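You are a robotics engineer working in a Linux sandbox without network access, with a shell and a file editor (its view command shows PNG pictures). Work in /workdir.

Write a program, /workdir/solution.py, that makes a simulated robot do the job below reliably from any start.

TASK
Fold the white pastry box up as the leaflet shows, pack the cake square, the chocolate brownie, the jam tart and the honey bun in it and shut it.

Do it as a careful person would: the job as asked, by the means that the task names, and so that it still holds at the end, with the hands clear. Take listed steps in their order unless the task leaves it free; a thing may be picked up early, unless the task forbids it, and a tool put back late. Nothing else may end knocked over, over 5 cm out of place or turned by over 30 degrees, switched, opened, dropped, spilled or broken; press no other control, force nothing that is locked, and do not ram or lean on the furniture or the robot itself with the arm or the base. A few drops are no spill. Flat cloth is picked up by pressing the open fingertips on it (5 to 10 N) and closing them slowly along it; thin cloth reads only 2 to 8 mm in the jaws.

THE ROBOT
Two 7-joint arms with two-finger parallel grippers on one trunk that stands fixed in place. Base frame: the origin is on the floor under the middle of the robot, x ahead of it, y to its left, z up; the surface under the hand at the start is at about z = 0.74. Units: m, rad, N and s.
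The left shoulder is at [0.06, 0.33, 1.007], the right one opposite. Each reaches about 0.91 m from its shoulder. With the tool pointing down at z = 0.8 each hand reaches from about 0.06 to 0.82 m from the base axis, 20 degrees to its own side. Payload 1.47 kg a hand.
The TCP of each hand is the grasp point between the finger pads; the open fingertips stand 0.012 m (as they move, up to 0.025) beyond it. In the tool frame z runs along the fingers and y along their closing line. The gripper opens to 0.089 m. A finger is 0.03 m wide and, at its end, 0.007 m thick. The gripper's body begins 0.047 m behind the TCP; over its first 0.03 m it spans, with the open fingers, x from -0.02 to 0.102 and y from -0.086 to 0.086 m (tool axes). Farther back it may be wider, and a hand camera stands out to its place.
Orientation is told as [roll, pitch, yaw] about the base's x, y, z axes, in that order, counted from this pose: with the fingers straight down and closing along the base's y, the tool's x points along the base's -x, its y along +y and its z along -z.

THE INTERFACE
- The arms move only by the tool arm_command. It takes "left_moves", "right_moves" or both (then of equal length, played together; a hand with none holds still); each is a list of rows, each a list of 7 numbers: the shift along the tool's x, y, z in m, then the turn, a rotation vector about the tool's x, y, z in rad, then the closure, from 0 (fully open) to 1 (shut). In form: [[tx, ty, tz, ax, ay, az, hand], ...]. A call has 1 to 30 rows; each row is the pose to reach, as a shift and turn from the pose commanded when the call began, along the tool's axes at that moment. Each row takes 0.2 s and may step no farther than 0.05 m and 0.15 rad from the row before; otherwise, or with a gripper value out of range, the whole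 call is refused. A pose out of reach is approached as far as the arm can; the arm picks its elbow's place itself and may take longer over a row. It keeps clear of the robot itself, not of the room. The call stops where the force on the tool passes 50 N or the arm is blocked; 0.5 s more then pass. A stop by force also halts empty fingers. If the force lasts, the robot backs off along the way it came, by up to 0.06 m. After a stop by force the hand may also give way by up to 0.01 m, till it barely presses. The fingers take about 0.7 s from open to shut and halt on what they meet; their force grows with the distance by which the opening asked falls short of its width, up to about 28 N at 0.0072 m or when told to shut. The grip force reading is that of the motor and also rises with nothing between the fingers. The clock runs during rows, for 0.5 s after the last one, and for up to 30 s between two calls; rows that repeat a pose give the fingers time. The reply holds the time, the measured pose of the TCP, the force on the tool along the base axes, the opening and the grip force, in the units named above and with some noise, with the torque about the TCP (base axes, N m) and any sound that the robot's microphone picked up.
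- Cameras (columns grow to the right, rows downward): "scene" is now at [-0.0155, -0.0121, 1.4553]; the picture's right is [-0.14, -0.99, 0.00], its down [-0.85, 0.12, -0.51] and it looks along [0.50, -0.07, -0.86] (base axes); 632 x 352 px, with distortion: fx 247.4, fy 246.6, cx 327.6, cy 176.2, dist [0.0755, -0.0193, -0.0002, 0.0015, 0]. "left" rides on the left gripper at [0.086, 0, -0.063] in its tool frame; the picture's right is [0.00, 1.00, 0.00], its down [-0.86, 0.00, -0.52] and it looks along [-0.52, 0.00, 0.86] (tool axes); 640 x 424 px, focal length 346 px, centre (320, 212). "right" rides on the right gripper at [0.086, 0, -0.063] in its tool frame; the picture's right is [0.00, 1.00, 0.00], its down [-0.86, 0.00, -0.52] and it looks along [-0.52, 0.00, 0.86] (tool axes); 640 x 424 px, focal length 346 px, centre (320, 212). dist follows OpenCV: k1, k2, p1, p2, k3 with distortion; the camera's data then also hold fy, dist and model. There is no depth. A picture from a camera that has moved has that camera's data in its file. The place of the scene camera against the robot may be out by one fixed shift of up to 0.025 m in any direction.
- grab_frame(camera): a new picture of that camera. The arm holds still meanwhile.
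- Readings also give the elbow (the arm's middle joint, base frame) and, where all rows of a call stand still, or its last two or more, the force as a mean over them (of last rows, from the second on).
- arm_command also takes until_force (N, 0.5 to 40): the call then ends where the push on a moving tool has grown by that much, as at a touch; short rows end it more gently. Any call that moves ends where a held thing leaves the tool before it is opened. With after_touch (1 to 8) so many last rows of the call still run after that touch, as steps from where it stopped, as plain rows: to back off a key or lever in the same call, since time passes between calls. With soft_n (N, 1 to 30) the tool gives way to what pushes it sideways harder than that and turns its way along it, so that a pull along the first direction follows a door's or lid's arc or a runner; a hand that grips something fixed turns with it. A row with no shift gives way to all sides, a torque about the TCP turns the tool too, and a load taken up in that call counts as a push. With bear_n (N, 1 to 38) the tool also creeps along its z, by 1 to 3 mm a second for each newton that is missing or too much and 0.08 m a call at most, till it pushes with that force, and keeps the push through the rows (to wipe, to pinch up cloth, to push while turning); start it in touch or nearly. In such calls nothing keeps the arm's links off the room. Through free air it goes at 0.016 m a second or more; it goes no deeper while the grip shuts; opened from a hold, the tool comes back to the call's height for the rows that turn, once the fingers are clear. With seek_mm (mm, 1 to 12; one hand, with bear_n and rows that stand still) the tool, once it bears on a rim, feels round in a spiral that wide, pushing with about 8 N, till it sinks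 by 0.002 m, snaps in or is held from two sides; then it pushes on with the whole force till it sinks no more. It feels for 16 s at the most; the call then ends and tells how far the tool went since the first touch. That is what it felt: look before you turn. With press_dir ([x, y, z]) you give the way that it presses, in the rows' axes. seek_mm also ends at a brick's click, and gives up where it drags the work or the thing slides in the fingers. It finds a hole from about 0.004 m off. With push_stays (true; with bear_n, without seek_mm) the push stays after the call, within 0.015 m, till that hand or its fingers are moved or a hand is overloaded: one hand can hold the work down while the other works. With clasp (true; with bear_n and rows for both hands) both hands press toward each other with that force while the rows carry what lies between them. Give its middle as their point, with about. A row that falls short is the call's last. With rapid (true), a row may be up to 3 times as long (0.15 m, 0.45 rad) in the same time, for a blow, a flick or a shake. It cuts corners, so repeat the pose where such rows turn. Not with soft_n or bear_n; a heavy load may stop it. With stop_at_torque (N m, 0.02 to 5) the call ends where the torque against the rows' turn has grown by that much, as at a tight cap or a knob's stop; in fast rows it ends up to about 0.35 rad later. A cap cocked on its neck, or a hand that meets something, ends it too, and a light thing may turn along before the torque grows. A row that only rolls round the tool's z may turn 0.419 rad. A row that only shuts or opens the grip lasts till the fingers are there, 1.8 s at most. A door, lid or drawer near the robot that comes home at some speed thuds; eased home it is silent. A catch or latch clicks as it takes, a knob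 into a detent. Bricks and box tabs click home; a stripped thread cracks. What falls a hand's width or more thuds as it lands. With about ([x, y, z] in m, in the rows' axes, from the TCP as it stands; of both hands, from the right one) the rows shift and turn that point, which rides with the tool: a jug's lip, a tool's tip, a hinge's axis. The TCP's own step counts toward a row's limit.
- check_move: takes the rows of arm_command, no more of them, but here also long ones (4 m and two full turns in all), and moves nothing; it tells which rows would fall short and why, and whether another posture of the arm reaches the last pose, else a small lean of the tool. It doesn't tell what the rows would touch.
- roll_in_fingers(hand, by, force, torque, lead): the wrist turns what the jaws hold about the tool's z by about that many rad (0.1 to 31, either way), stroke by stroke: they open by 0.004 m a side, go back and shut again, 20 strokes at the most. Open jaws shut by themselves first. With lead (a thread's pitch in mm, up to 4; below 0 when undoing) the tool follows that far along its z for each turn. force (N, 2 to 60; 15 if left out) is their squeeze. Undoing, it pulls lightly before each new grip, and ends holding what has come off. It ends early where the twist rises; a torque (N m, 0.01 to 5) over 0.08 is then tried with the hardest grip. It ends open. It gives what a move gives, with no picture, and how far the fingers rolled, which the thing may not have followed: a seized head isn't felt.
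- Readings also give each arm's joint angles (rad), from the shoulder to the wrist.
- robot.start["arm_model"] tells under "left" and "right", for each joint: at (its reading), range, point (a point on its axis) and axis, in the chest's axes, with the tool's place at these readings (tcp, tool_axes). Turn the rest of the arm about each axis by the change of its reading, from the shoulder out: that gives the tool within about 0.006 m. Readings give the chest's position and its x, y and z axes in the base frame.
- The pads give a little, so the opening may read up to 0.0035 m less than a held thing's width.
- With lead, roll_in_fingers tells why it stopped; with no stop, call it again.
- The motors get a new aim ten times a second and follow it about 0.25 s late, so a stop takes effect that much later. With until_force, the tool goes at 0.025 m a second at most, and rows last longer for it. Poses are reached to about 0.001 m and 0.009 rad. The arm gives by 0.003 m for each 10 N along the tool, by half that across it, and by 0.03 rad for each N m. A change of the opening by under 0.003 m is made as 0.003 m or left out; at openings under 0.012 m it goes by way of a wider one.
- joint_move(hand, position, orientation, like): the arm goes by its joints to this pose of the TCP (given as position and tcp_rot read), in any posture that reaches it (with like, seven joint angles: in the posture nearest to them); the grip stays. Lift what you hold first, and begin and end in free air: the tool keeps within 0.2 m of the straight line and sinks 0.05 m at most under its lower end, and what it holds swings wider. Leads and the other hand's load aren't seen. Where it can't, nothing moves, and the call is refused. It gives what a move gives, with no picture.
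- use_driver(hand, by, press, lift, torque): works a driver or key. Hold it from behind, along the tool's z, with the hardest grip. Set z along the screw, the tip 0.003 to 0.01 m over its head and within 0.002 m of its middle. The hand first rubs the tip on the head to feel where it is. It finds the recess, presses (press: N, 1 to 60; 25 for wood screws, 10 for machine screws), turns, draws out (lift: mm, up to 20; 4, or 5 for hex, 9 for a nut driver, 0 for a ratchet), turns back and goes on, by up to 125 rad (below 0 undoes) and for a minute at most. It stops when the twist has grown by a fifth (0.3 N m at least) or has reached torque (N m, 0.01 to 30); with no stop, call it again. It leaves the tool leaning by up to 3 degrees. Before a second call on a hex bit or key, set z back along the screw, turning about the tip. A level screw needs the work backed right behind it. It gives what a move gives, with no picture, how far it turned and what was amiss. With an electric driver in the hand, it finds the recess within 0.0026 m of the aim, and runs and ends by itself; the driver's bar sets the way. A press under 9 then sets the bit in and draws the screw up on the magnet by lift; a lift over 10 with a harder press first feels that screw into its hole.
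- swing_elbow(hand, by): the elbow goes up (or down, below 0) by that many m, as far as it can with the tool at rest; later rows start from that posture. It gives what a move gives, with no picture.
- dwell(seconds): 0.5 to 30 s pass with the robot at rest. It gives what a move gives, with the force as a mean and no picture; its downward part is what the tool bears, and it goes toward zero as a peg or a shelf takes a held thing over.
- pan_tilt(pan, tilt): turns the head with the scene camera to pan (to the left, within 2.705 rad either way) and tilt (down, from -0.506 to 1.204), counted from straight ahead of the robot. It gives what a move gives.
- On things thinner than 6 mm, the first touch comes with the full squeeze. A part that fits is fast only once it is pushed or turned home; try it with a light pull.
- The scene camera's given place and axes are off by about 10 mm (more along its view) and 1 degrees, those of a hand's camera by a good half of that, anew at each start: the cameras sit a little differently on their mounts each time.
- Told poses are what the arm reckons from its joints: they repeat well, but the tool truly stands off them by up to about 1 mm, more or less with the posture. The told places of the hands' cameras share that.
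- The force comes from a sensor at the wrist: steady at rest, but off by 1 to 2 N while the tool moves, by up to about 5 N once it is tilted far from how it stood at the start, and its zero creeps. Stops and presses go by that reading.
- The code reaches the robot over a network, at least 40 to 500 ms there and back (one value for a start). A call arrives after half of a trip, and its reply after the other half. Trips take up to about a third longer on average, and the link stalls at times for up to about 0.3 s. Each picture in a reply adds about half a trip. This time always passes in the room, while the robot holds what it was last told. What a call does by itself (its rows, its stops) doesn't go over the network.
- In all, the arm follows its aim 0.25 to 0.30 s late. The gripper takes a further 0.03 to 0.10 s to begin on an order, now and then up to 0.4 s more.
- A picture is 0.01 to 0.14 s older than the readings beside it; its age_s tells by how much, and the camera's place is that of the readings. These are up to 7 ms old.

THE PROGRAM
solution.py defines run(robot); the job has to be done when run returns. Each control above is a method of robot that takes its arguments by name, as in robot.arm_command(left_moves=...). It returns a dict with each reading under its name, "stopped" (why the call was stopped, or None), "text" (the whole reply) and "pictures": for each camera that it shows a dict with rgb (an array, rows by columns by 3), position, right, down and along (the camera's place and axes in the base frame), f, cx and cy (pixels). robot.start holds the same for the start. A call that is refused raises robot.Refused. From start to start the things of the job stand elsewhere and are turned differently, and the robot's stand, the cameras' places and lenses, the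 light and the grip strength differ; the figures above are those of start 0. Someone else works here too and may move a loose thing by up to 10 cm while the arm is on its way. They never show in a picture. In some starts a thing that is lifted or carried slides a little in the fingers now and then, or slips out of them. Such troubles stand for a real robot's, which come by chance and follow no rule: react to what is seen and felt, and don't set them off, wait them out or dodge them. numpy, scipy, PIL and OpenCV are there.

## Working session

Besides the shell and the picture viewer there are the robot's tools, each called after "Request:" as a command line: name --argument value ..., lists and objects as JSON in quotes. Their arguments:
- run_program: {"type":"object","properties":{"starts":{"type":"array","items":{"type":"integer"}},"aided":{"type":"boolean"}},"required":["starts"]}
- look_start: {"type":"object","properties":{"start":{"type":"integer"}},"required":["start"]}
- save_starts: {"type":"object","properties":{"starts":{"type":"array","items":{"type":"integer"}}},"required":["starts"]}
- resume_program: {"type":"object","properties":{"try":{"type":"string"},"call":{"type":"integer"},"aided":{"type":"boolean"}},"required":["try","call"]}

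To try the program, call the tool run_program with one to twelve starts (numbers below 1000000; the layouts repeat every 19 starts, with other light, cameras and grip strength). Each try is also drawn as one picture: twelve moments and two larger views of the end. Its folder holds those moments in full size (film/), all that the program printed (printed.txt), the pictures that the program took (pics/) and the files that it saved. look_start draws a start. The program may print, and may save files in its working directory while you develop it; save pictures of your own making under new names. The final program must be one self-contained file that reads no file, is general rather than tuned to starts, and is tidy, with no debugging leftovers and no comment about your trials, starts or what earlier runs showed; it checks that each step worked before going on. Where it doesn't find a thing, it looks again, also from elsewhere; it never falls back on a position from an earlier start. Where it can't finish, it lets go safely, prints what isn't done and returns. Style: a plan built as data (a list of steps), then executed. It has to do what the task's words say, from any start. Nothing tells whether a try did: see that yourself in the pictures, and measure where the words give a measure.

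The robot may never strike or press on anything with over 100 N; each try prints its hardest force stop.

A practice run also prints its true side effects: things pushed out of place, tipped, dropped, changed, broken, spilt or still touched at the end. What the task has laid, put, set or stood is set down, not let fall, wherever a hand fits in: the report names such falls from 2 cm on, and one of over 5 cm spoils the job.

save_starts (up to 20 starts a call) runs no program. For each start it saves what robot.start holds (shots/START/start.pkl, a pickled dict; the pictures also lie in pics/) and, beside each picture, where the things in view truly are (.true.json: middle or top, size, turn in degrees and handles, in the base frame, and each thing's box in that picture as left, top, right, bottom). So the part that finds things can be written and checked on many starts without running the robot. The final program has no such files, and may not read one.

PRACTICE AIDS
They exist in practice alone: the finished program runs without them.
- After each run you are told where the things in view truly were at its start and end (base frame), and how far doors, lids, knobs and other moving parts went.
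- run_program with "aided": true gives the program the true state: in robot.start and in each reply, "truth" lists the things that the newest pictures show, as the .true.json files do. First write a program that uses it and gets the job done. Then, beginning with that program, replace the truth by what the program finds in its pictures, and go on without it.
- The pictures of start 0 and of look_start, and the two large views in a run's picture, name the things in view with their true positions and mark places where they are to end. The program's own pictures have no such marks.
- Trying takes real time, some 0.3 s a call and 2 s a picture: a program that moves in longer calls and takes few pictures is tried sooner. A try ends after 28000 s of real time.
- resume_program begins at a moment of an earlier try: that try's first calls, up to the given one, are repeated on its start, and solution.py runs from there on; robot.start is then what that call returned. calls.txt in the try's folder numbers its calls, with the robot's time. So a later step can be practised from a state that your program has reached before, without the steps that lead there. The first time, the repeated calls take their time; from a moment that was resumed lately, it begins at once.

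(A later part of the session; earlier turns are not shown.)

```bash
    """Pins the lid on the table and presses each wing flat on it, after which the wing stands square."""
    box, arms, wall = job.box, job.arms, job.state["back wall"]

    def on_lid(angle, off=0):
        return box.tip(BACK_HINGE + 72 * spoke(180 - angle) + off * spoke(90 - angle) + CARD / 2 * UP, crosswise(25), low=True)

    def at_wing(end, angle, off=0, higher=0):
        out = 76.7 + 30 * cos(angle) + 8 * sin(angle) + off
        return box.tip(out * END[end] - 255 * Y + (CARD / 2 * (1 - cos(angle)) + 30 * sin(angle) + higher) * UP,
                       slanted("right"), low=True)

    pinning = [on_lid(wall + 8, 10)] + [on_lid(angle) for angle in np.linspace(wall + 3, 2, 4)]
    arms.travel(left=pinning[0].raised(60), right=box.tip((110, -280, 190), slanted("right")))
    arms.move(left=pinning)
    arms.bear("left", 20)
    for end in ends:
        first = job.state[end + " wing"] - 3
        arms.travel(right=at_wing(end, first, 28).raised(70))
        arms.move(step=20, right=[at_wing(end, first, 28), at_wing(end, first)]
                  + [at_wing(end, angle) for angle in (80, 100, 120, 135, 150, 162, 172) if angle > first]
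                  + [at_wing(end, 172, higher=-4)] * 4)
        arms.move(step=20, right=[at_wing(end, angle) for angle in (160, 140, 120, 100, 85)]
                  + [at_wing(end, 80, 15), at_wing(end, 80, 15).raised(70)])
    arms.move(right=box.tip((0, -280, 220), slanted("right")))
    arms.move(left=pinning[::-1] + [pinning[0].raised(70)])
    arms.take_up("left")


def slide_to_middle(job):
    """Draws the packed box to where both hands have room for the lid."""
    box, arms, place = job.box, job.arms, lid_place(job, max(job.box.y, 0))
    arms.travel(left=wall_grip(box, 100, 24, 24))
    arms.move(left=[wall_grip(box, 33, 24, 24)] + [wall_grip(box, 33)] * 3)
    check_pinch(job, "left", "the front wall")
    job.state.update(x=place.x, y=place.y, yaw=place.yaw)
    arms.move(step=30, left=[wall_grip(place, 33.5)] * 3)
    arms.move(left=[wall_grip(place, 33, 24, 24)] * 3 + [wall_grip(place, 100, 24, 24)])


def shut_lid(job):
    """The right hand lifts the lid and cradles its hinge between open fingers; the left tucks the flap in."""
    box, arms = job.box, job.arms

    def front(y, z, lean=55):
        return box.tip((0, y, z), crosswise(lean))

    def under_lid(angle, lean, off=0):
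        p = BACK_HINGE + 212 * spoke(180 - angle) - 25 * spoke(90 + lean) - (18 + off) * spoke(lean)
        return box.tip(p, crosswise(-lean, -X))

    def on_lid(angle, r, lean, gap):
        return box.tip(BACK_HINGE + r * spoke(180 - angle) + 5 * spoke(270 - angle), crosswise(-lean, -X), gap, pad=Y)

    def cradle(off, z, lean):
        return box.tip((0, -88 - off, z), crosswise(-lean, -X), 85, pad=-Y)

    def lid_at(slope, lean):
        rise = (85 * cos(lean) - CARD / 2) * sin(slope) / cos(slope) + CARD / 2 / cos(slope)
        return cradle(0, LID_HINGE[2] + rise - 85 * sin(lean), lean)

    wall = job.state["back wall"]
    arms.travel(left=front(105, 130), right=under_lid(wall - 6, 25, 25).raised(110))
    arms.move(left=[front(105, 38), front(92, 38), front(92, 38)])
    arms.move(step=25, right=[under_lid(wall - 6, 25, 25), under_lid(wall, 25), under_lid(40, 30), under_lid(55, 38), under_lid(70, 45),
                              on_lid(82, 185, 52, 20), on_lid(89, 165, 58, 50)] + [cradle(43, 42, 62)] * 2)
    arms.move(step=15, right=[cradle(20, 42, 62)] + [cradle(0, 42, 62)] * 2)
    arms.move(step=15, right=[cradle(0, 36, 55), cradle(0, 30, 48)] + [lid_at(28, 41)] * 2)
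    arms.move(left=[front(120, 45), front(125, 84)])
    arms.move(right=[lid_at(19, 33)] * 3)
    arms.move(step=10, left=[front(100, 84), front(85, 83), front(75, 82), front(71, 82), front(71, 82)])
    arms.move(step=6, left=[front(73, 74), front(75, 64), front(75, 64)], right=[lid_at(15, 30)] + [lid_at(10, 27)] * 2)
    arms.move(step=20, left=[front(105, 68), front(115, 125)])
    arms.move(step=6, right=[lid_at(5, 24)] + [lid_at(1, 22)] * 2)
    arms.move(step=20, left=[front(62, z, 25) for z in (115, 70, 60, 55, 52, 52, 52)])
    arms.move(left=arms.aim["left"].raised(90), right=arms.aim["right"].shifted(box.R @ (0, -30, 100)))


# ------------------------------------------------------------------------------------ packing

def nearest_heading(place, pastry, wanted):
    return wanted + ((place.yaw - wanted + pastry.period / 2) % pastry.period - pastry.period / 2 if pastry.period else 0)


def pack(job, pastry, spot, heading):
    """Takes a pastry with a light grip and sets it down on its spot in the tray."""
    arms, width = job.arms, pastry.width
    arms.travel(right=Pose((400, -360, 310), upright(-90), OPEN))

    def over(place, z, gap, ask=None):
        return ROOM.tip((place.x, place.y, z), upright(nearest_heading(place, pastry, 70 if pastry.period else 45)), gap, ask)

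    for _ in range(4):
        known = job.places[pastry.name]
        arms.travel(left=over(known, 90, width + 24))
        span = np.arange(-130, 131, 2)
        xs = known.x + span
        place = find_pastry(job.view("left"), job.state, pastry, xs[xs > job.edge.x], known.y + span)
        if place is None:
            list_pastries(job, [pastry])
            continue
        job.places[pastry.name] = place
        if np.linalg.norm(place.origin - known.origin) < 12:
            break
    else:
        raise Failed("the " + pastry.name + " is not to be found under the hand")
    arms.move(left=[over(place, 60, width + 24), over(place, 8, width + 24)] + [over(place, 8, width + 6)] * 2)
    arms.move(left=[over(place, 8, width, width - 4)] * 3)

    def in_tray(z, ask):
        return job.box.tip((*spot, z), upright(heading), width, ask)

    arms.move(carrying=True, left=[over(place, 70, width, width - 4), in_tray(70, width - 4)] + [in_tray(13, width - 4)] * 2)
    arms.move(left=[in_tray(13, width + 6)] * 3 + [in_tray(100, width + 6)])

E
cat > src/d_plan.py <<'E'

# ----------------------------------------------------------------------------------- the plan

# folds: for each fold that the step moves, the angle that it should rest at and the least that will do.
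Step = namedtuple("Step", "name act args folds", defaults=((), None))

PLAN = [
    Step("find the blank and the table's edge", survey),
    Step("find the pastries", list_pastries),
    Step("slide the blank to the table's edge", drag_to_edge),
    Step("raise the near side", raise_near_side, (), {"near side": (74, 62), "far side": (27, 14)}),
    Step("raise the far side", sweep_side, ("far", "right"), {"far side": (77, 62)}),
    Step("fold the near back ear in", fold_near_back_ear, (), {"near back ear": (92, 83)}),
    Step("fold the far back ear in", fold_far_back_ear, (), {"far back ear": (92, 83)}),
    Step("fold the far front ear in", fold_front_ear, ("far",), {"far front ear": (92, 83)}),
    Step("fold the near front ear in", fold_front_ear, ("near",), {"near front ear": (92, 83)}),
    Step("crease the front wall", crease_front_wall, (), {"front wall": (18, 10)}),
    Step("raise the front wall", raise_front_wall, (), {"front wall": (44, 33), "wall top": (48, 30)}),
    Step("roll the inner wall over the ears", roll_inner_wall, (),
         {"front wall": (89, 83), "wall top": (88, 60), "inner wall": (91, 60), "far side": (89, 83), "near side": (89, 83)}),
    Step("raise the back wall", crease_back_wall, (), {"back wall": (30, 20)}),
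    Step("fold the lid's wings and flap", crease_lid, (), {"far wing": (63, 45), "near wing": (63, 45), "flap": (64, 48)}),
    Step("square the wings", square_wings, (), {"back wall": (24, 12), "far wing": (92, 85), "near wing": (92, 85)}),
    Step("pack the chocolate brownie", pack, (BROWNIE, (-44, -24), 0)),
    Step("pack the honey bun", pack, (BUN, (-20, 42), 90)),
    Step("pack the jam tart", pack, (TART, (42, 20), 0)),
    Step("pack the cake square", pack, (CAKE, (25, -44), 90)),
    Step("slide the box to the middle", slide_to_middle, (), {}),
    Step("shut the lid", shut_lid, (), {"back wall": (89, 80), "lid": (91, 84), "flap": (86, 0)}),
]


def carry_out(job, step):
    step.act(job, *step.args)
    if step.folds is not None:
        job.state.update({name: usual for name, (usual, _) in step.folds.items()})
        job.measure(step.folds)
        short = [name for name, (_, least) in step.folds.items() if job.state[name] < least]
        if short:
            raise Failed("not folded far enough: " + ", ".join(short))


def run(robot):
    job = Job(robot)
    for i, step in enumerate(PLAN):
        try:
            carry_out(job, step)
        except (Failed, robot.Refused) as trouble:
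            print(f"Could not {step.name}: {trouble}. Not done: " + "; ".join(rest.name for rest in PLAN[i:]))
            return
E
cat > src/dev2.py <<'E'

# ---- development hooks
import sys, traceback, base64
SPY = None
def extra(r):
    skip = ('time', 'left_', 'right_', 'chest', 'head', 'left joints', 'right joints')
    return ' | '.join(l for l in r['text'].split('\n') if not l.startswith(skip))
_send = Arms.send
def send(A, batch, options):
    before = dict(TRUTH); done = _send(A, batch, options); f = sys._getframe(2)
    while f.f_code.co_name in ('travel', 'bear', 'ease_off', 'hold_down'): f = f.f_back
    B = JOB.box if 'x' in JOB.state else ROOM; t = true_state(fresh(A.reply)); o = true_state(before); s = ''
    for h in batch:
        q = A.pose(h); s += f" {h[0].upper()}{B.local(q.p + q.R[:, 2] * tip_reach(A.gap(h))).round().astype(int).tolist()}F{(B.R.T @ A.force(h)).round().astype(int).tolist()}g{A.gap(h):.0f}/{A.reply[h + '_gripper_force']:.0f}".replace(', ', ',')
    ch = ' '.join(f'{abbr(k)}={v:.0f}' for k, v in t.items() if k not in ('x', 'y', 'yaw') and abs(v - o.get(k, 0)) > 1.5)
    d = f" d{B.local(np.array([t['x'], t['y'], 0]))[:2].round().astype(int).tolist()}{t['yaw'] - B.yaw:+.0f}".replace(', ', ',') if 'x' in t else ''
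    log(f'   {SPY.n} {f.f_code.co_name[:12]}:{f.f_lineno - f.f_code.co_firstlineno}{s} {ch}{d} {extra(A.reply)[:200]}')
    return done
Arms.send = send
_measure = Job.measure
def measure(job, folds=()):
    try: _measure(job, folds)
    finally:
        t = true_state(SPY.recent); SPY.recent = {}
        err = {k: job.state[k] - v for k, v in t.items() if k in job.state}
        log('  seen', fmt(job.state), '| true', fmt(t), '| err', ' '.join(f'{abbr(k)}={v:.1f}' for k, v in err.items() if abs(v) > (1.5 if k in ('x', 'y') else 0.9 if k == 'yaw' else 3)))
        if CHEAT and t:
            bad = {k: t[k] for k, v in err.items() if abs(v) > (3.5 if k in ('x', 'y') else 2 if k == 'yaw' else 5)}
            if bad: log('  CHEAT', list(bad)); job.state.update(bad)
Job.measure = measure
_carry_out = carry_out
def carry_out(job, step):
    i = PLAN.index(step)
    if not FROM <= i <= TO: return
    SPY.tag = f'{i}'; log(f'== {i} {step.name} after call {SPY.n} t={SPY.last["time"]}')
    with open('jobs.pkl', 'ab') as o: pickle.dump((SPY.n, i, dict(state=job.state, back=job.back, edge=job.edge and (job.edge.x, job.edge.y, job.edge.yaw), places={k: (v.x, v.y, v.yaw) for k, v in job.places.items()}, aim={h: (a.p, a.R, a.gap) for h, a in job.arms.aim.items()})), o)
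    try: _carry_out(job, step)
    except Exception as e:
        log('FAILED', repr(e), '' if isinstance(e, Failed) else traceback.format_exc()); raise Failed('dev') from None
    if i == 0: log('  edge', job.edge.x, job.edge.yaw, 'back', job.back, fmt(job.state), '| true', fmt(true_state()))
    if i == 1: log('  places', {k[:4]: ((v.origin - np.array(TRUTH[k]['centre']) * 1000)[:2].round() if k in TRUTH else v.origin.round()) for k, v in job.places.items()})
_init = Job.__init__
def init(job, robot):
    global JOB, SPY
    SPY = Spy(robot, AT); _init(job, SPY); JOB = job
    if SAVED:
        d = pickle.loads(base64.b64decode(SAVED)); job.state, job.back = d['state'], d['back']; job.edge = Frame(*d['edge'])
        job.places = {k: Frame(*v) for k, v in d['places'].items()}; job.arms.aim = {h: Pose(*a) for h, a in d['aim'].items()}
Job.__init__ = init
_run = run
def run(robot):
    _run(robot); log('== end', SPY.n, fmt(true_state()))
E
python3 - <<'E'
s=open('/workdir/src/dev.py').read()
s=s.replace("TRUTH.update(fresh(r.start))","TRUTH.update(fresh(r.start)); s.recent = {}").replace("            if k == 'grab_frame':\n","            if k != 'grab_frame': s.recent = {}\n            else:\n                s.recent.update(fresh(r))\n")
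open('/workdir/src/dev.py','w').write(s)
E
cat > mk <<'E'
#!/usr/bin/env python3
# mk [final] | mk dev [from=RUN:STEP] [to=N] [cheat=0/1]
import sys,glob,pickle,base64,py_compile
a=dict(x.split('=') for x in sys.argv[2:]); rd=lambda f:open('/workdir/src/'+f).read()
src=''.join(rd(f) for f in('a_core.py','b_vision.py','b2_things.py','c_job.py','d_plan.py'))
if sys.argv[1]=='dev':
    at,fr,saved=0,0,''
    if 'from' in a:
        run,step=a['from'].split(':'); d=glob.glob(f'/workdir/runs/{run}*')[0]
        with open(d+'/jobs.pkl','rb') as f:
            while True:
                at,fr,j=pickle.load(f)
                if fr==int(step): break
        saved=base64.b64encode(pickle.dumps(j)).decode(); print('resume',d.split('/')[-1],'call',at)
    src+=rd('dev.py')+f"AT,FROM,TO,CHEAT,SAVED={at},{fr},{a.get('to',99)},{a.get('cheat',1)},'{saved}'\n"+rd('dev2.py')
open('/workdir/solution.py','w').write(src); py_compile.compile('/workdir/solution.py',doraise=True)
E
cat > sim.py <<'E'
# dry run on all layouts: python3 sim.py [starts] ; V=1 prints joints
import os,sys,pickle,json,glob,numpy as np
for f in('a_core.py','b_vision.py','b2_things.py','c_job.py','d_plan.py'): exec(compile(open('/workdir/src/'+f).read(),f,'exec'))
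sind,cosd=sin,cos
exec(open('/workdir/geom.py').read().split('def leaflet')[0])
class M:
    def __init__(s,q): s.p=(q.p+TABLE)/1000; s.R=q.R; s.grip=1-q.gap/OPEN
LIM=float(os.environ.get('LIM',8)); STEPS=eval(os.environ.get('STEPS','range(99)'))
def dry(s):
    st=pickle.load(open(f'/workdir/shots/{s}/start.pkl','rb'))
    T={x['name']:x for f in glob.glob(f'/workdir/shots/{s}/pics/*.true.json') for x in json.load(open(f))['things']}
    b=T['white pastry box']; edge={6:205,16:205,17:205,9:255,0:226,11:256,7:305,15:305,18:305,12:305,1:255,2:255,3:255,13:255,4:205,5:205,8:205,10:225,14:255}[s]
    l=T.get('box leaflet') or dict(yaw=-90,centre=[edge/1000+0.42,b['centre'][1]-0.05])
    n=np.array([cos(l['yaw']+90),sin(l['yaw']+90)]); leaf=np.r_[np.array(l['centre'][:2])-0.0965*n,0.74],n
    K={h:Kin(h,st) for h in HANDS}; Q={h:st[h+'_joint angles'] for h in HANDS}; out=[]; cnt=[0,0]
    class R: start=st; Refused=KeyError
    job=Job(R); A=job.arms
    def send(batch,options):
        nonlocal Q
        Q,msg=clearance(K,Q,{h:M(q) for h,q in A.aim.items()},{h:[M(q) for q in r] for h,r in batch.items()},leaf)
        msg=' '.join(m for m in msg.split() if float(m.split('=')[1].split('@')[0])<LIM)
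        f=sys._getframe(2)
        while f.f_code.co_name in('travel','bear','ease_off','hold_down'): f=f.f_back
        if (msg or os.environ.get('V')) and cur in STEPS: out.append(f'{cur}.{f.f_code.co_name[:10]}:{f.f_lineno-f.f_code.co_firstlineno} {msg} '+' '.join(h[0]+str(np.round(Q[h],2).tolist()) for h in batch if os.environ.get('V')))
        for h,r in batch.items(): A.aim[h]=r[-1]
        cnt[0]+=1; cnt[1]+=len(r); return len(r)
    A.send=send; A.pose=lambda h:A.aim[h]; A.gap=lambda h:3; job.view=lambda c:None; job.fit=lambda v,f:True
    G=globals(); pose=dict(x=b['centre'][0]*1000,y=b['centre'][1]*1000,yaw=b['yaw']%360-180)
    G['find_blank']=lambda j: j.state.update(pose); G['search_place']=G['refine']=lambda v,s,*a:s; G['support']=lambda *a:(500,500)
    G['find_wood_edge']=lambda v,s,xs,ys,w:(Frame(edge if w else leaf[0][0]*1000,0,0),1)
    G['find_pastry']=lambda v,s,p,*a,**k: Frame(T[p.name]['centre'][0]*1000,T[p.name]['centre'][1]*1000,T[p.name]['yaw']+90)
    if os.path.exists('/workdir/simhooks.py'): exec(open('/workdir/simhooks.py').read(),G,locals())
    for cur,step in enumerate(PLAN):
        if cur>max(STEPS): break
        carry_out(job,step)
        if cur==2: work=job.box
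    return f"## {s} edge {edge} box {pose['x']:.0f},{pose['y']:.0f} work y {work.y:.0f} leaf {leaf[0][0]:.3f} calls,rows {cnt}\n   "+('\n   ' if os.environ.get('V') else '; ').join(out)
if __name__=='__main__':
    from multiprocessing import Pool
    with Pool(2) as p:
        for r in p.imap(dry,[int(a) for a in sys.argv[1:]] or range(19)): print(r,flush=True)
E
time OMP_NUM_THREADS=1 python3 sim.py 17 6 7 16
```

```text
## 17 edge 205 box 383,-165 work y -180 leaf 0.551 calls,rows [182, 1643]
   10.raise_fron:18 hh=-13@3/5 ; 10.raise_fron:19 hh=-14@1/3 ; 18.pack:10 leafl=6@6/7 ; 18.pack:29 hh=6@6/6 
## 6 edge 205 box 318,-4 work y -60 leaf 0.503 calls,rows [182, 1646]
   0.survey:5 ikl=-994@20/30 ; 0.survey:5 ikl=-1108@3/3 ; 0.survey:5 ikl=-927@1/11 ; 0.survey:5 ikl=-1050@12/12 ; 1.list_pastr:4 ikl=-1005@1/6 ; 2.drag_to_ed:15 ikl=-1658@7/7 ; 2.drag_to_ed:16 ikl=-2657@12/16 ; 2.look_down:4 ikl=-1349@4/4 ; 3.raise_near:13 ikl=-1597@3/4 ; 3.raise_near:15 ikl=-2050@8/15 ; 3.raise_near:18 ikl=-1338@3/4 ; 3.raise_near:21 ikl=-2286@12/12 ; 3.raise_near:24 ikl=-2330@2/13 ; 3.raise_near:25 ikl=-3566@15/15 ; 3.look_down:4 ikl=-3408@1/4 leafl=-1@2/4 ; 4.sweep_side:21 ikl=-3010@2/2 ; 4.sweep_side:21 ikl=-2999@4/4 Rh-La=-2@4/4 ; 4.sweep_side:21 ikl=-2999@4/5 Rh-La=-2@5/5 ; 4.sweep_side:25 Rh-La=-5@10/10 ; 4.sweep_side:26 ikl=-3007@3/3 ; 4.look_down:4 ikl=-2990@1/4 leafl=4@3/4 ; 5.fold_ear:18 ikl=-2899@1/7 leafl=5@1/7 ; 5.fold_ear:19 ikl=-2513@1/15 ; 5.fold_ear:21 ikl=-2511@9/12 ; 5.fold_ear:23 ikl=-2497@1/7 ; 5.look_down:4 ikl=-2945@6/6 leafl=7@5/6 ; 6.fold_far_b:1 ikl=-2820@1/2 leafl=-4@2/2 ; 6.fold_far_b:1 ikl=-2685@1/4 leafl=-2@1/4 ; 6.fold_far_b:1 ikl=-2656@1/5 ; 6.fold_far_b:3 ikl=-2726@3/3 leafl=-4@3/3 ; 6.look_down:4 ikl=-2944@3/3 leafl=-3@1/3 ; 7.fold_front:1 ikl=-2834@1/4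 ; 7.fold_ear:18 ikl=-2330@1/2 ; 7.fold_ear:19 ikl=-2711@15/15 leafl=-17@11/15 ; 7.fold_ear:21 ikl=-2603@1/12 leafl=-18@12/12 ; 7.fold_ear:23 ikl=-2414@7/7 leafl=-16@1/7 ; 7.look_down:4 ikl=-3010@24/24 ; 8.fold_front:1 ikl=-3853@4/4 ; 8.fold_ear:18 ikl=-3875@2/2 leafl=-15@2/2 ; 8.fold_ear:19 ikl=-3859@1/15 leafl=-40@5/15 ; 8.fold_ear:21 ikl=-3618@3/12 leafl=-40@4/12 ; 8.fold_ear:23 ikl=-3581@7/7 leafl=-40@5/7 ; 8.look_down:4 ikl=-3553@1/24 leafl=-5@1/24 ; 9.stand_by:1 ikl=-3301@5/5 ; 9.look_down:4 ikl=-3225@1/6 ; 10.raise_fron:12 ikl=-3123@11/11 ; 10.raise_fron:15 ikl=-3106@1/18 leafl=-34@18/18 ; 10.raise_fron:18 ikl=-2671@1/5 leafl=-40@2/5 hh=-13@3/5 ; 10.raise_fron:19 hh=-14@1/3 ; 10.raise_fron:21 ikl=-2614@1/10 leafl=-40@1/10 ; 10.raise_fron:22 ikl=-1071@9/13 ; 10.look_down:4 ikl=-1052@24/24 ; 11.roll_inner:16 ikl=-2097@11/11 ; 11.roll_inner:17 ikl=-2687@3/4 ; 11.roll_inner:19 ikl=-2962@7/8 ; 11.roll_inner:20 ikl=-3024@1/14 Rh-La=-3@14/14 ; 11.roll_inner:30 ikl=-1198@4/4 Rh-La=-8@2/4 ; 11.roll_inner:30 ikl=-1633@3/3 Rh-La=2@1/3 ; 11.roll_inner:30 ikl=-1428@1/4 Rh-La=-16@4/4 ; 11.roll_inner:30 ikl=-1511@3/4 Rh-La=-6@1/4 ; 11.roll_inner:30 ikl=-1448@5/7 Rh-La=-15@3/7 ; 11.roll_inner:30 ikl=-1213@1/3 Rh-La=-9@3/3 ; 11.roll_inner:30 ikl=-1278@2/4 Rh-La=-11@4/4 ; 11.roll_inner:30 ikl=-1140@1/3 Rh-La=-23@3/3 ; 11.roll_inner:30 ikl=-1417@3/6 Rh-La=-23@5/6 ; 11.roll_inner:31 ikl=-1278@2/11 Rh-La=-17@1/11 ; 11.roll_inner:33 ikl=-1044@2/8 ; 11.roll_inner:34 ikl=-898@1/3 ; 11.look_down:4 ikl=-1052@24/24 ; 12.crease_bac:4 ikl=-1188@2/6 ; 12.look_down:4 ikl=-1839@25/25 ; 13.crease_lid:22 ikl=-2242@9/24 ; 13.crease_lid:23 ikl=-1822@3/7 ; 13.crease_lid:26 ikl=-2933@8/9 ; 13.crease_lid:27 ikl=-2933@2/6 ; 13.crease_lid:33 Rh-La=7@16/26 ; 13.crease_lid:34 Rh-La=-18@14/16 ; 13.crease_lid:40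 ikl=-2841@1/12 ; 13.crease_lid:45 ikl=-2116@3/6 ; 13.look_down:4 ikl=-1374@1/12 ; 14.square_win:13 ikl=-1241@1/11 ; 14.square_win:14 ikl=-923@2/6 ; 14.square_win:15 ikl=-911@2/5 ; 14.square_win:18 leafr=-1@3/3 ; 14.square_win:19 leafr=-25@4/17 ; 14.square_win:22 leafr=-3@6/10 ; 14.square_win:25 ikl=-923@5/7 ; 14.look_down:4 ikl=-1239@11/11 ; 15.pack:10 ikl=-1418@12/12 ; 15.pack:22 ikl=-1774@3/5 ; 15.pack:23 ikl=-1758@2/3 ; 15.pack:28 ikl=-1644@1/17 ; 15.pack:29 ikl=-772@3/6 ; 16.pack:10 ikl=-1887@7/8 ; 16.pack:22 ikl=-1116@3/5 ; 16.pack:23 ikl=-1103@1/3 ; 16.pack:28 ikl=-3799@14/14 ; 16.pack:29 ikl=-3799@2/6 ; 17.pack:10 ikl=-3138@1/7 ; 17.pack:22 ikl=-1453@3/5 ; 17.pack:23 ikl=-1444@2/3 ; 17.pack:28 ikl=-1404@12/14 ; 17.pack:29 ikl=-1389@6/6 ; 18.pack:10 ikl=-3491@10/10 ; 18.pack:22 ikl=-3575@3/5 ; 18.pack:23 ikl=-3566@2/3 ; 18.pack:28 ikl=-4919@10/13 ; 18.pack:29 ikl=-4438@6/6 ; 19.slide_to_m:3 ikl=-4983@7/11 ; 19.slide_to_m:4 ikl=-4674@1/5 ; 19.slide_to_m:7 ikl=-4422@4/4 ; 19.slide_to_m:8 ikl=-4424@2/5 ; 19.look_down:4 ikl=-4106@1/12 ; 20.shut_lid:22 ikl=-632@12/12 ; 20.shut_lid:23 ikl=-472@1/5 ; 20.shut_lid:28 ikl=-333@3/3 ; 20.shut_lid:30 ikl=-485@8/9 ; 20.shut_lid:31 ikl=-462@1/5 ; 20.shut_lid:32 ikl=-576@5/5 ; 20.shut_lid:34 ikl=-1597@5/13 ; 20.shut_lid:35 ikl=-1700@3/3 ; 20.look_down:4 ikl=-1425@1/11 
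## 7 edge 305 box 520,-183 work y -283 leaf 0.653 calls,rows [182, 1659]
   10.raise_fron:18 hh=-13@3/5 ; 10.raise_fron:19 hh=-14@1/3 ; 10.raise_fron:21 ikl=-623@9/10 ; 10.raise_fron:22 ikl=-434@9/13 ; 10.look_down:4 ikl=-1029@24/24 ; 11.roll_inner:16 ikl=-1738@11/11 ; 11.roll_inner:17 ikl=-1788@3/4 ; 11.roll_inner:19 ikl=-1814@7/8 ; 11.roll_inner:20 ikl=-1847@1/14 ; 11.roll_inner:30 ikl=-479@3/4 ; 11.roll_inner:30 ikl=-855@2/3 ; 11.roll_inner:30 ikl=-682@1/4 ; 11.roll_inner:30 ikl=-755@3/4 ; 11.roll_inner:30 ikl=-701@5/7 ; 11.roll_inner:30 ikl=-486@1/3 ; 11.roll_inner:30 ikl=-532@1/4 ; 11.roll_inner:30 ikl=-408@1/3 ; 11.roll_inner:30 ikl=-654@3/6 ; 11.roll_inner:31 ikl=-532@2/11 ; 11.roll_inner:33 ikl=-496@1/8 ; 11.roll_inner:34 ikl=-467@1/3 ; 11.look_down:4 ikl=-1029@24/24 ; 12.crease_bac:4 ikl=-2469@6/6 ; 12.look_down:4 ikl=-2412@1/25 ; 13.crease_lid:22 ikl=-1030@1/24 ; 13.crease_lid:23 ikl=-532@3/7 ; 13.crease_lid:26 ikl=-1717@7/8 ; 13.crease_lid:27 ikl=-1717@1/6 ; 13.crease_lid:40 ikl=-1649@1/12 ; 13.crease_lid:45 ikl=-718@3/6 ; 13.look_down:4 ikl=-1190@12/12 ; 14.square_win:13 ikl=-1099@1/11 ; 14.square_win:14 ikl=-28@6/6 ; 14.square_win:15 ikl=-28@1/5 ; 14.square_win:25 ikl=-28@1/7 ; 15.pack:28 hh=-32@13/16 ; 15.pack:29 hh=-54@6/6 Rh-La=5@6/6 ; 16.pack:3 hh=-54@1/1 Rh-La=5@1/1 ; 16.pack:10 hh=-35@1/6 ; 16.pack:28 hh=-7@9/12 ; 16.pack:29 hh=-19@6/6 ; 17.pack:3 hh=-19@1/1 ; 17.pack:28 hh=4@12/15 ; 17.pack:29 hh=-7@6/6 ; 18.pack:3 hh=-7@1/1 ; 18.pack:28 ikl=-143@15/18 hh=-17@14/18 Rh-La=-12@15/18 ; 18.pack:29 ikl=-144@5/6 hh=-28@6/6 Rh-La=-23@6/6 ; 19.slide_to_m:3 ikl=-704@11/11 hh=-40@3/11 Rh-La=-20@1/11 ; 19.slide_to_m:4 ikl=-774@5/5 Rh-La=5@1/5 ; 19.slide_to_m:7 ikl=-2139@9/11 ; 19.slide_to_m:8 ikl=-2156@4/5 ; 19.look_down:4 ikl=-3578@7/12 ; 20.shut_lid:22 ikl=-4806@10/12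 ; 20.shut_lid:23 ikl=-4644@3/5 ; 20.shut_lid:28 ikl=-4647@1/3 ; 20.shut_lid:30 ikl=-4602@1/9 ; 20.shut_lid:31 ikl=-4588@5/5 ; 20.shut_lid:32 ikl=-4606@2/5 ; 20.shut_lid:34 ikl=-4552@1/13 ; 20.shut_lid:35 ikl=-4707@3/3 ; 20.look_down:4 ikl=-4412@1/11 
## 16 edge 205 box 382,-308 work y -290 leaf 0.540 calls,rows [182, 1651]
   5.fold_ear:18 aa=2@7/7 ; 5.fold_ear:19 Lh-Ra=7@3/15 aa=-2@2/15 ; 10.raise_fron:18 hh=-13@3/5 ; 10.raise_fron:19 hh=-14@1/3 ; 10.raise_fron:21 ikl=-381@8/10 ; 10.raise_fron:22 ikl=-764@9/13 ; 10.look_down:4 ikl=-1385@24/24 ; 11.roll_inner:16 ikl=-2259@11/11 ; 11.roll_inner:17 ikl=-2334@3/4 ; 11.roll_inner:19 ikl=-2431@8/8 ; 11.roll_inner:20 ikl=-2484@1/14 ; 11.roll_inner:30 ikl=-1046@4/4 ; 11.roll_inner:30 ikl=-1362@2/3 ; 11.roll_inner:30 ikl=-1213@1/4 ; 11.roll_inner:30 ikl=-1278@3/4 ; 11.roll_inner:30 ikl=-1232@5/7 ; 11.roll_inner:30 ikl=-1039@2/3 ; 11.roll_inner:30 ikl=-1055@1/4 ; 11.roll_inner:30 ikl=-951@1/3 ; 11.roll_inner:30 ikl=-1162@3/6 ; 11.roll_inner:31 ikl=-1507@7/11 ; 11.roll_inner:33 ikl=-1384@1/8 ; 11.roll_inner:34 ikl=-2064@3/3 ; 11.look_down:4 ikl=-2544@24/24 ; 12.crease_bac:4 ikl=-4494@6/6 ; 12.pitch_tray:3 Rh-La=-4@25/25 ; 12.pitch_tray:4 Rh-La=-22@3/6 ; 12.pitch_tray:7 Rh-La=-10@1/21 ; 12.pitch_tray:8 Rh-La=-22@19/24 ; 12.look_down:4 ikl=-4417@1/25 ; 13.crease_lid:22 ikl=-2528@1/24 ; 13.crease_lid:23 ikl=-1428@1/7 ; 13.crease_lid:26 ikl=-1811@9/10 ; 13.crease_lid:27 ikl=-1811@5/6 ; 13.crease_lid:40 ikl=-1749@1/12 ; 13.crease_lid:45 ikl=-1746@6/6 ; 13.look_down:4 ikl=-2448@12/12 ; 14.square_win:13 ikl=-2306@1/11 ; 14.square_win:14 ikl=-47@2/6 ; 14.square_win:19 leafr=6@4/17 ; 15.pack:28 hh=-19@17/20 ; 15.pack:29 hh=-34@6/6 ; 16.pack:3 hh=-34@1/1 ; 16.pack:10 hh=-25@1/11 ; 16.pack:28 hh=-9@14/17 ; 16.pack:29 hh=-22@6/6 ; 17.pack:3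 hh=-22@1/1 ; 17.pack:10 hh=4@1/6 ; 17.pack:28 hh=-14@9/12 ; 17.pack:29 hh=-27@6/6 ; 18.pack:3 hh=-27@1/1 ; 18.pack:28 ikl=-95@12/15 hh=-27@11/15 Rh-La=-16@12/15 ; 18.pack:29 ikl=-131@6/6 hh=-39@6/6 Rh-La=-27@6/6 ; 19.slide_to_m:3 ikl=-8@1/11 hh=-60@3/11 Rh-La=-28@1/11 
real	0m10.394s
user	0m16.622s
sys	0m0.131s
```

```bash
cd /workdir && ls && wc -l src/*.py
```

```text
__pycache__
dev.py
f2.py
f3.py
f4.py
geom.py
lay.py
lg
lib.py
main.py
mk
mont
old
pics
rect.py
runs
shots
sim.py
solution.py
src
start0
t1.py
t2.py
t3.py
t4.py
t5.py
t6.py
v
vt.py
  211 src/a_core.py
  105 src/b2_things.py
  290 src/b_vision.py
  592 src/c_job.py
   50 src/d_plan.py
   35 src/dev.py
   52 src/dev2.py
   23 src/x_collect.py
 1358 total
```

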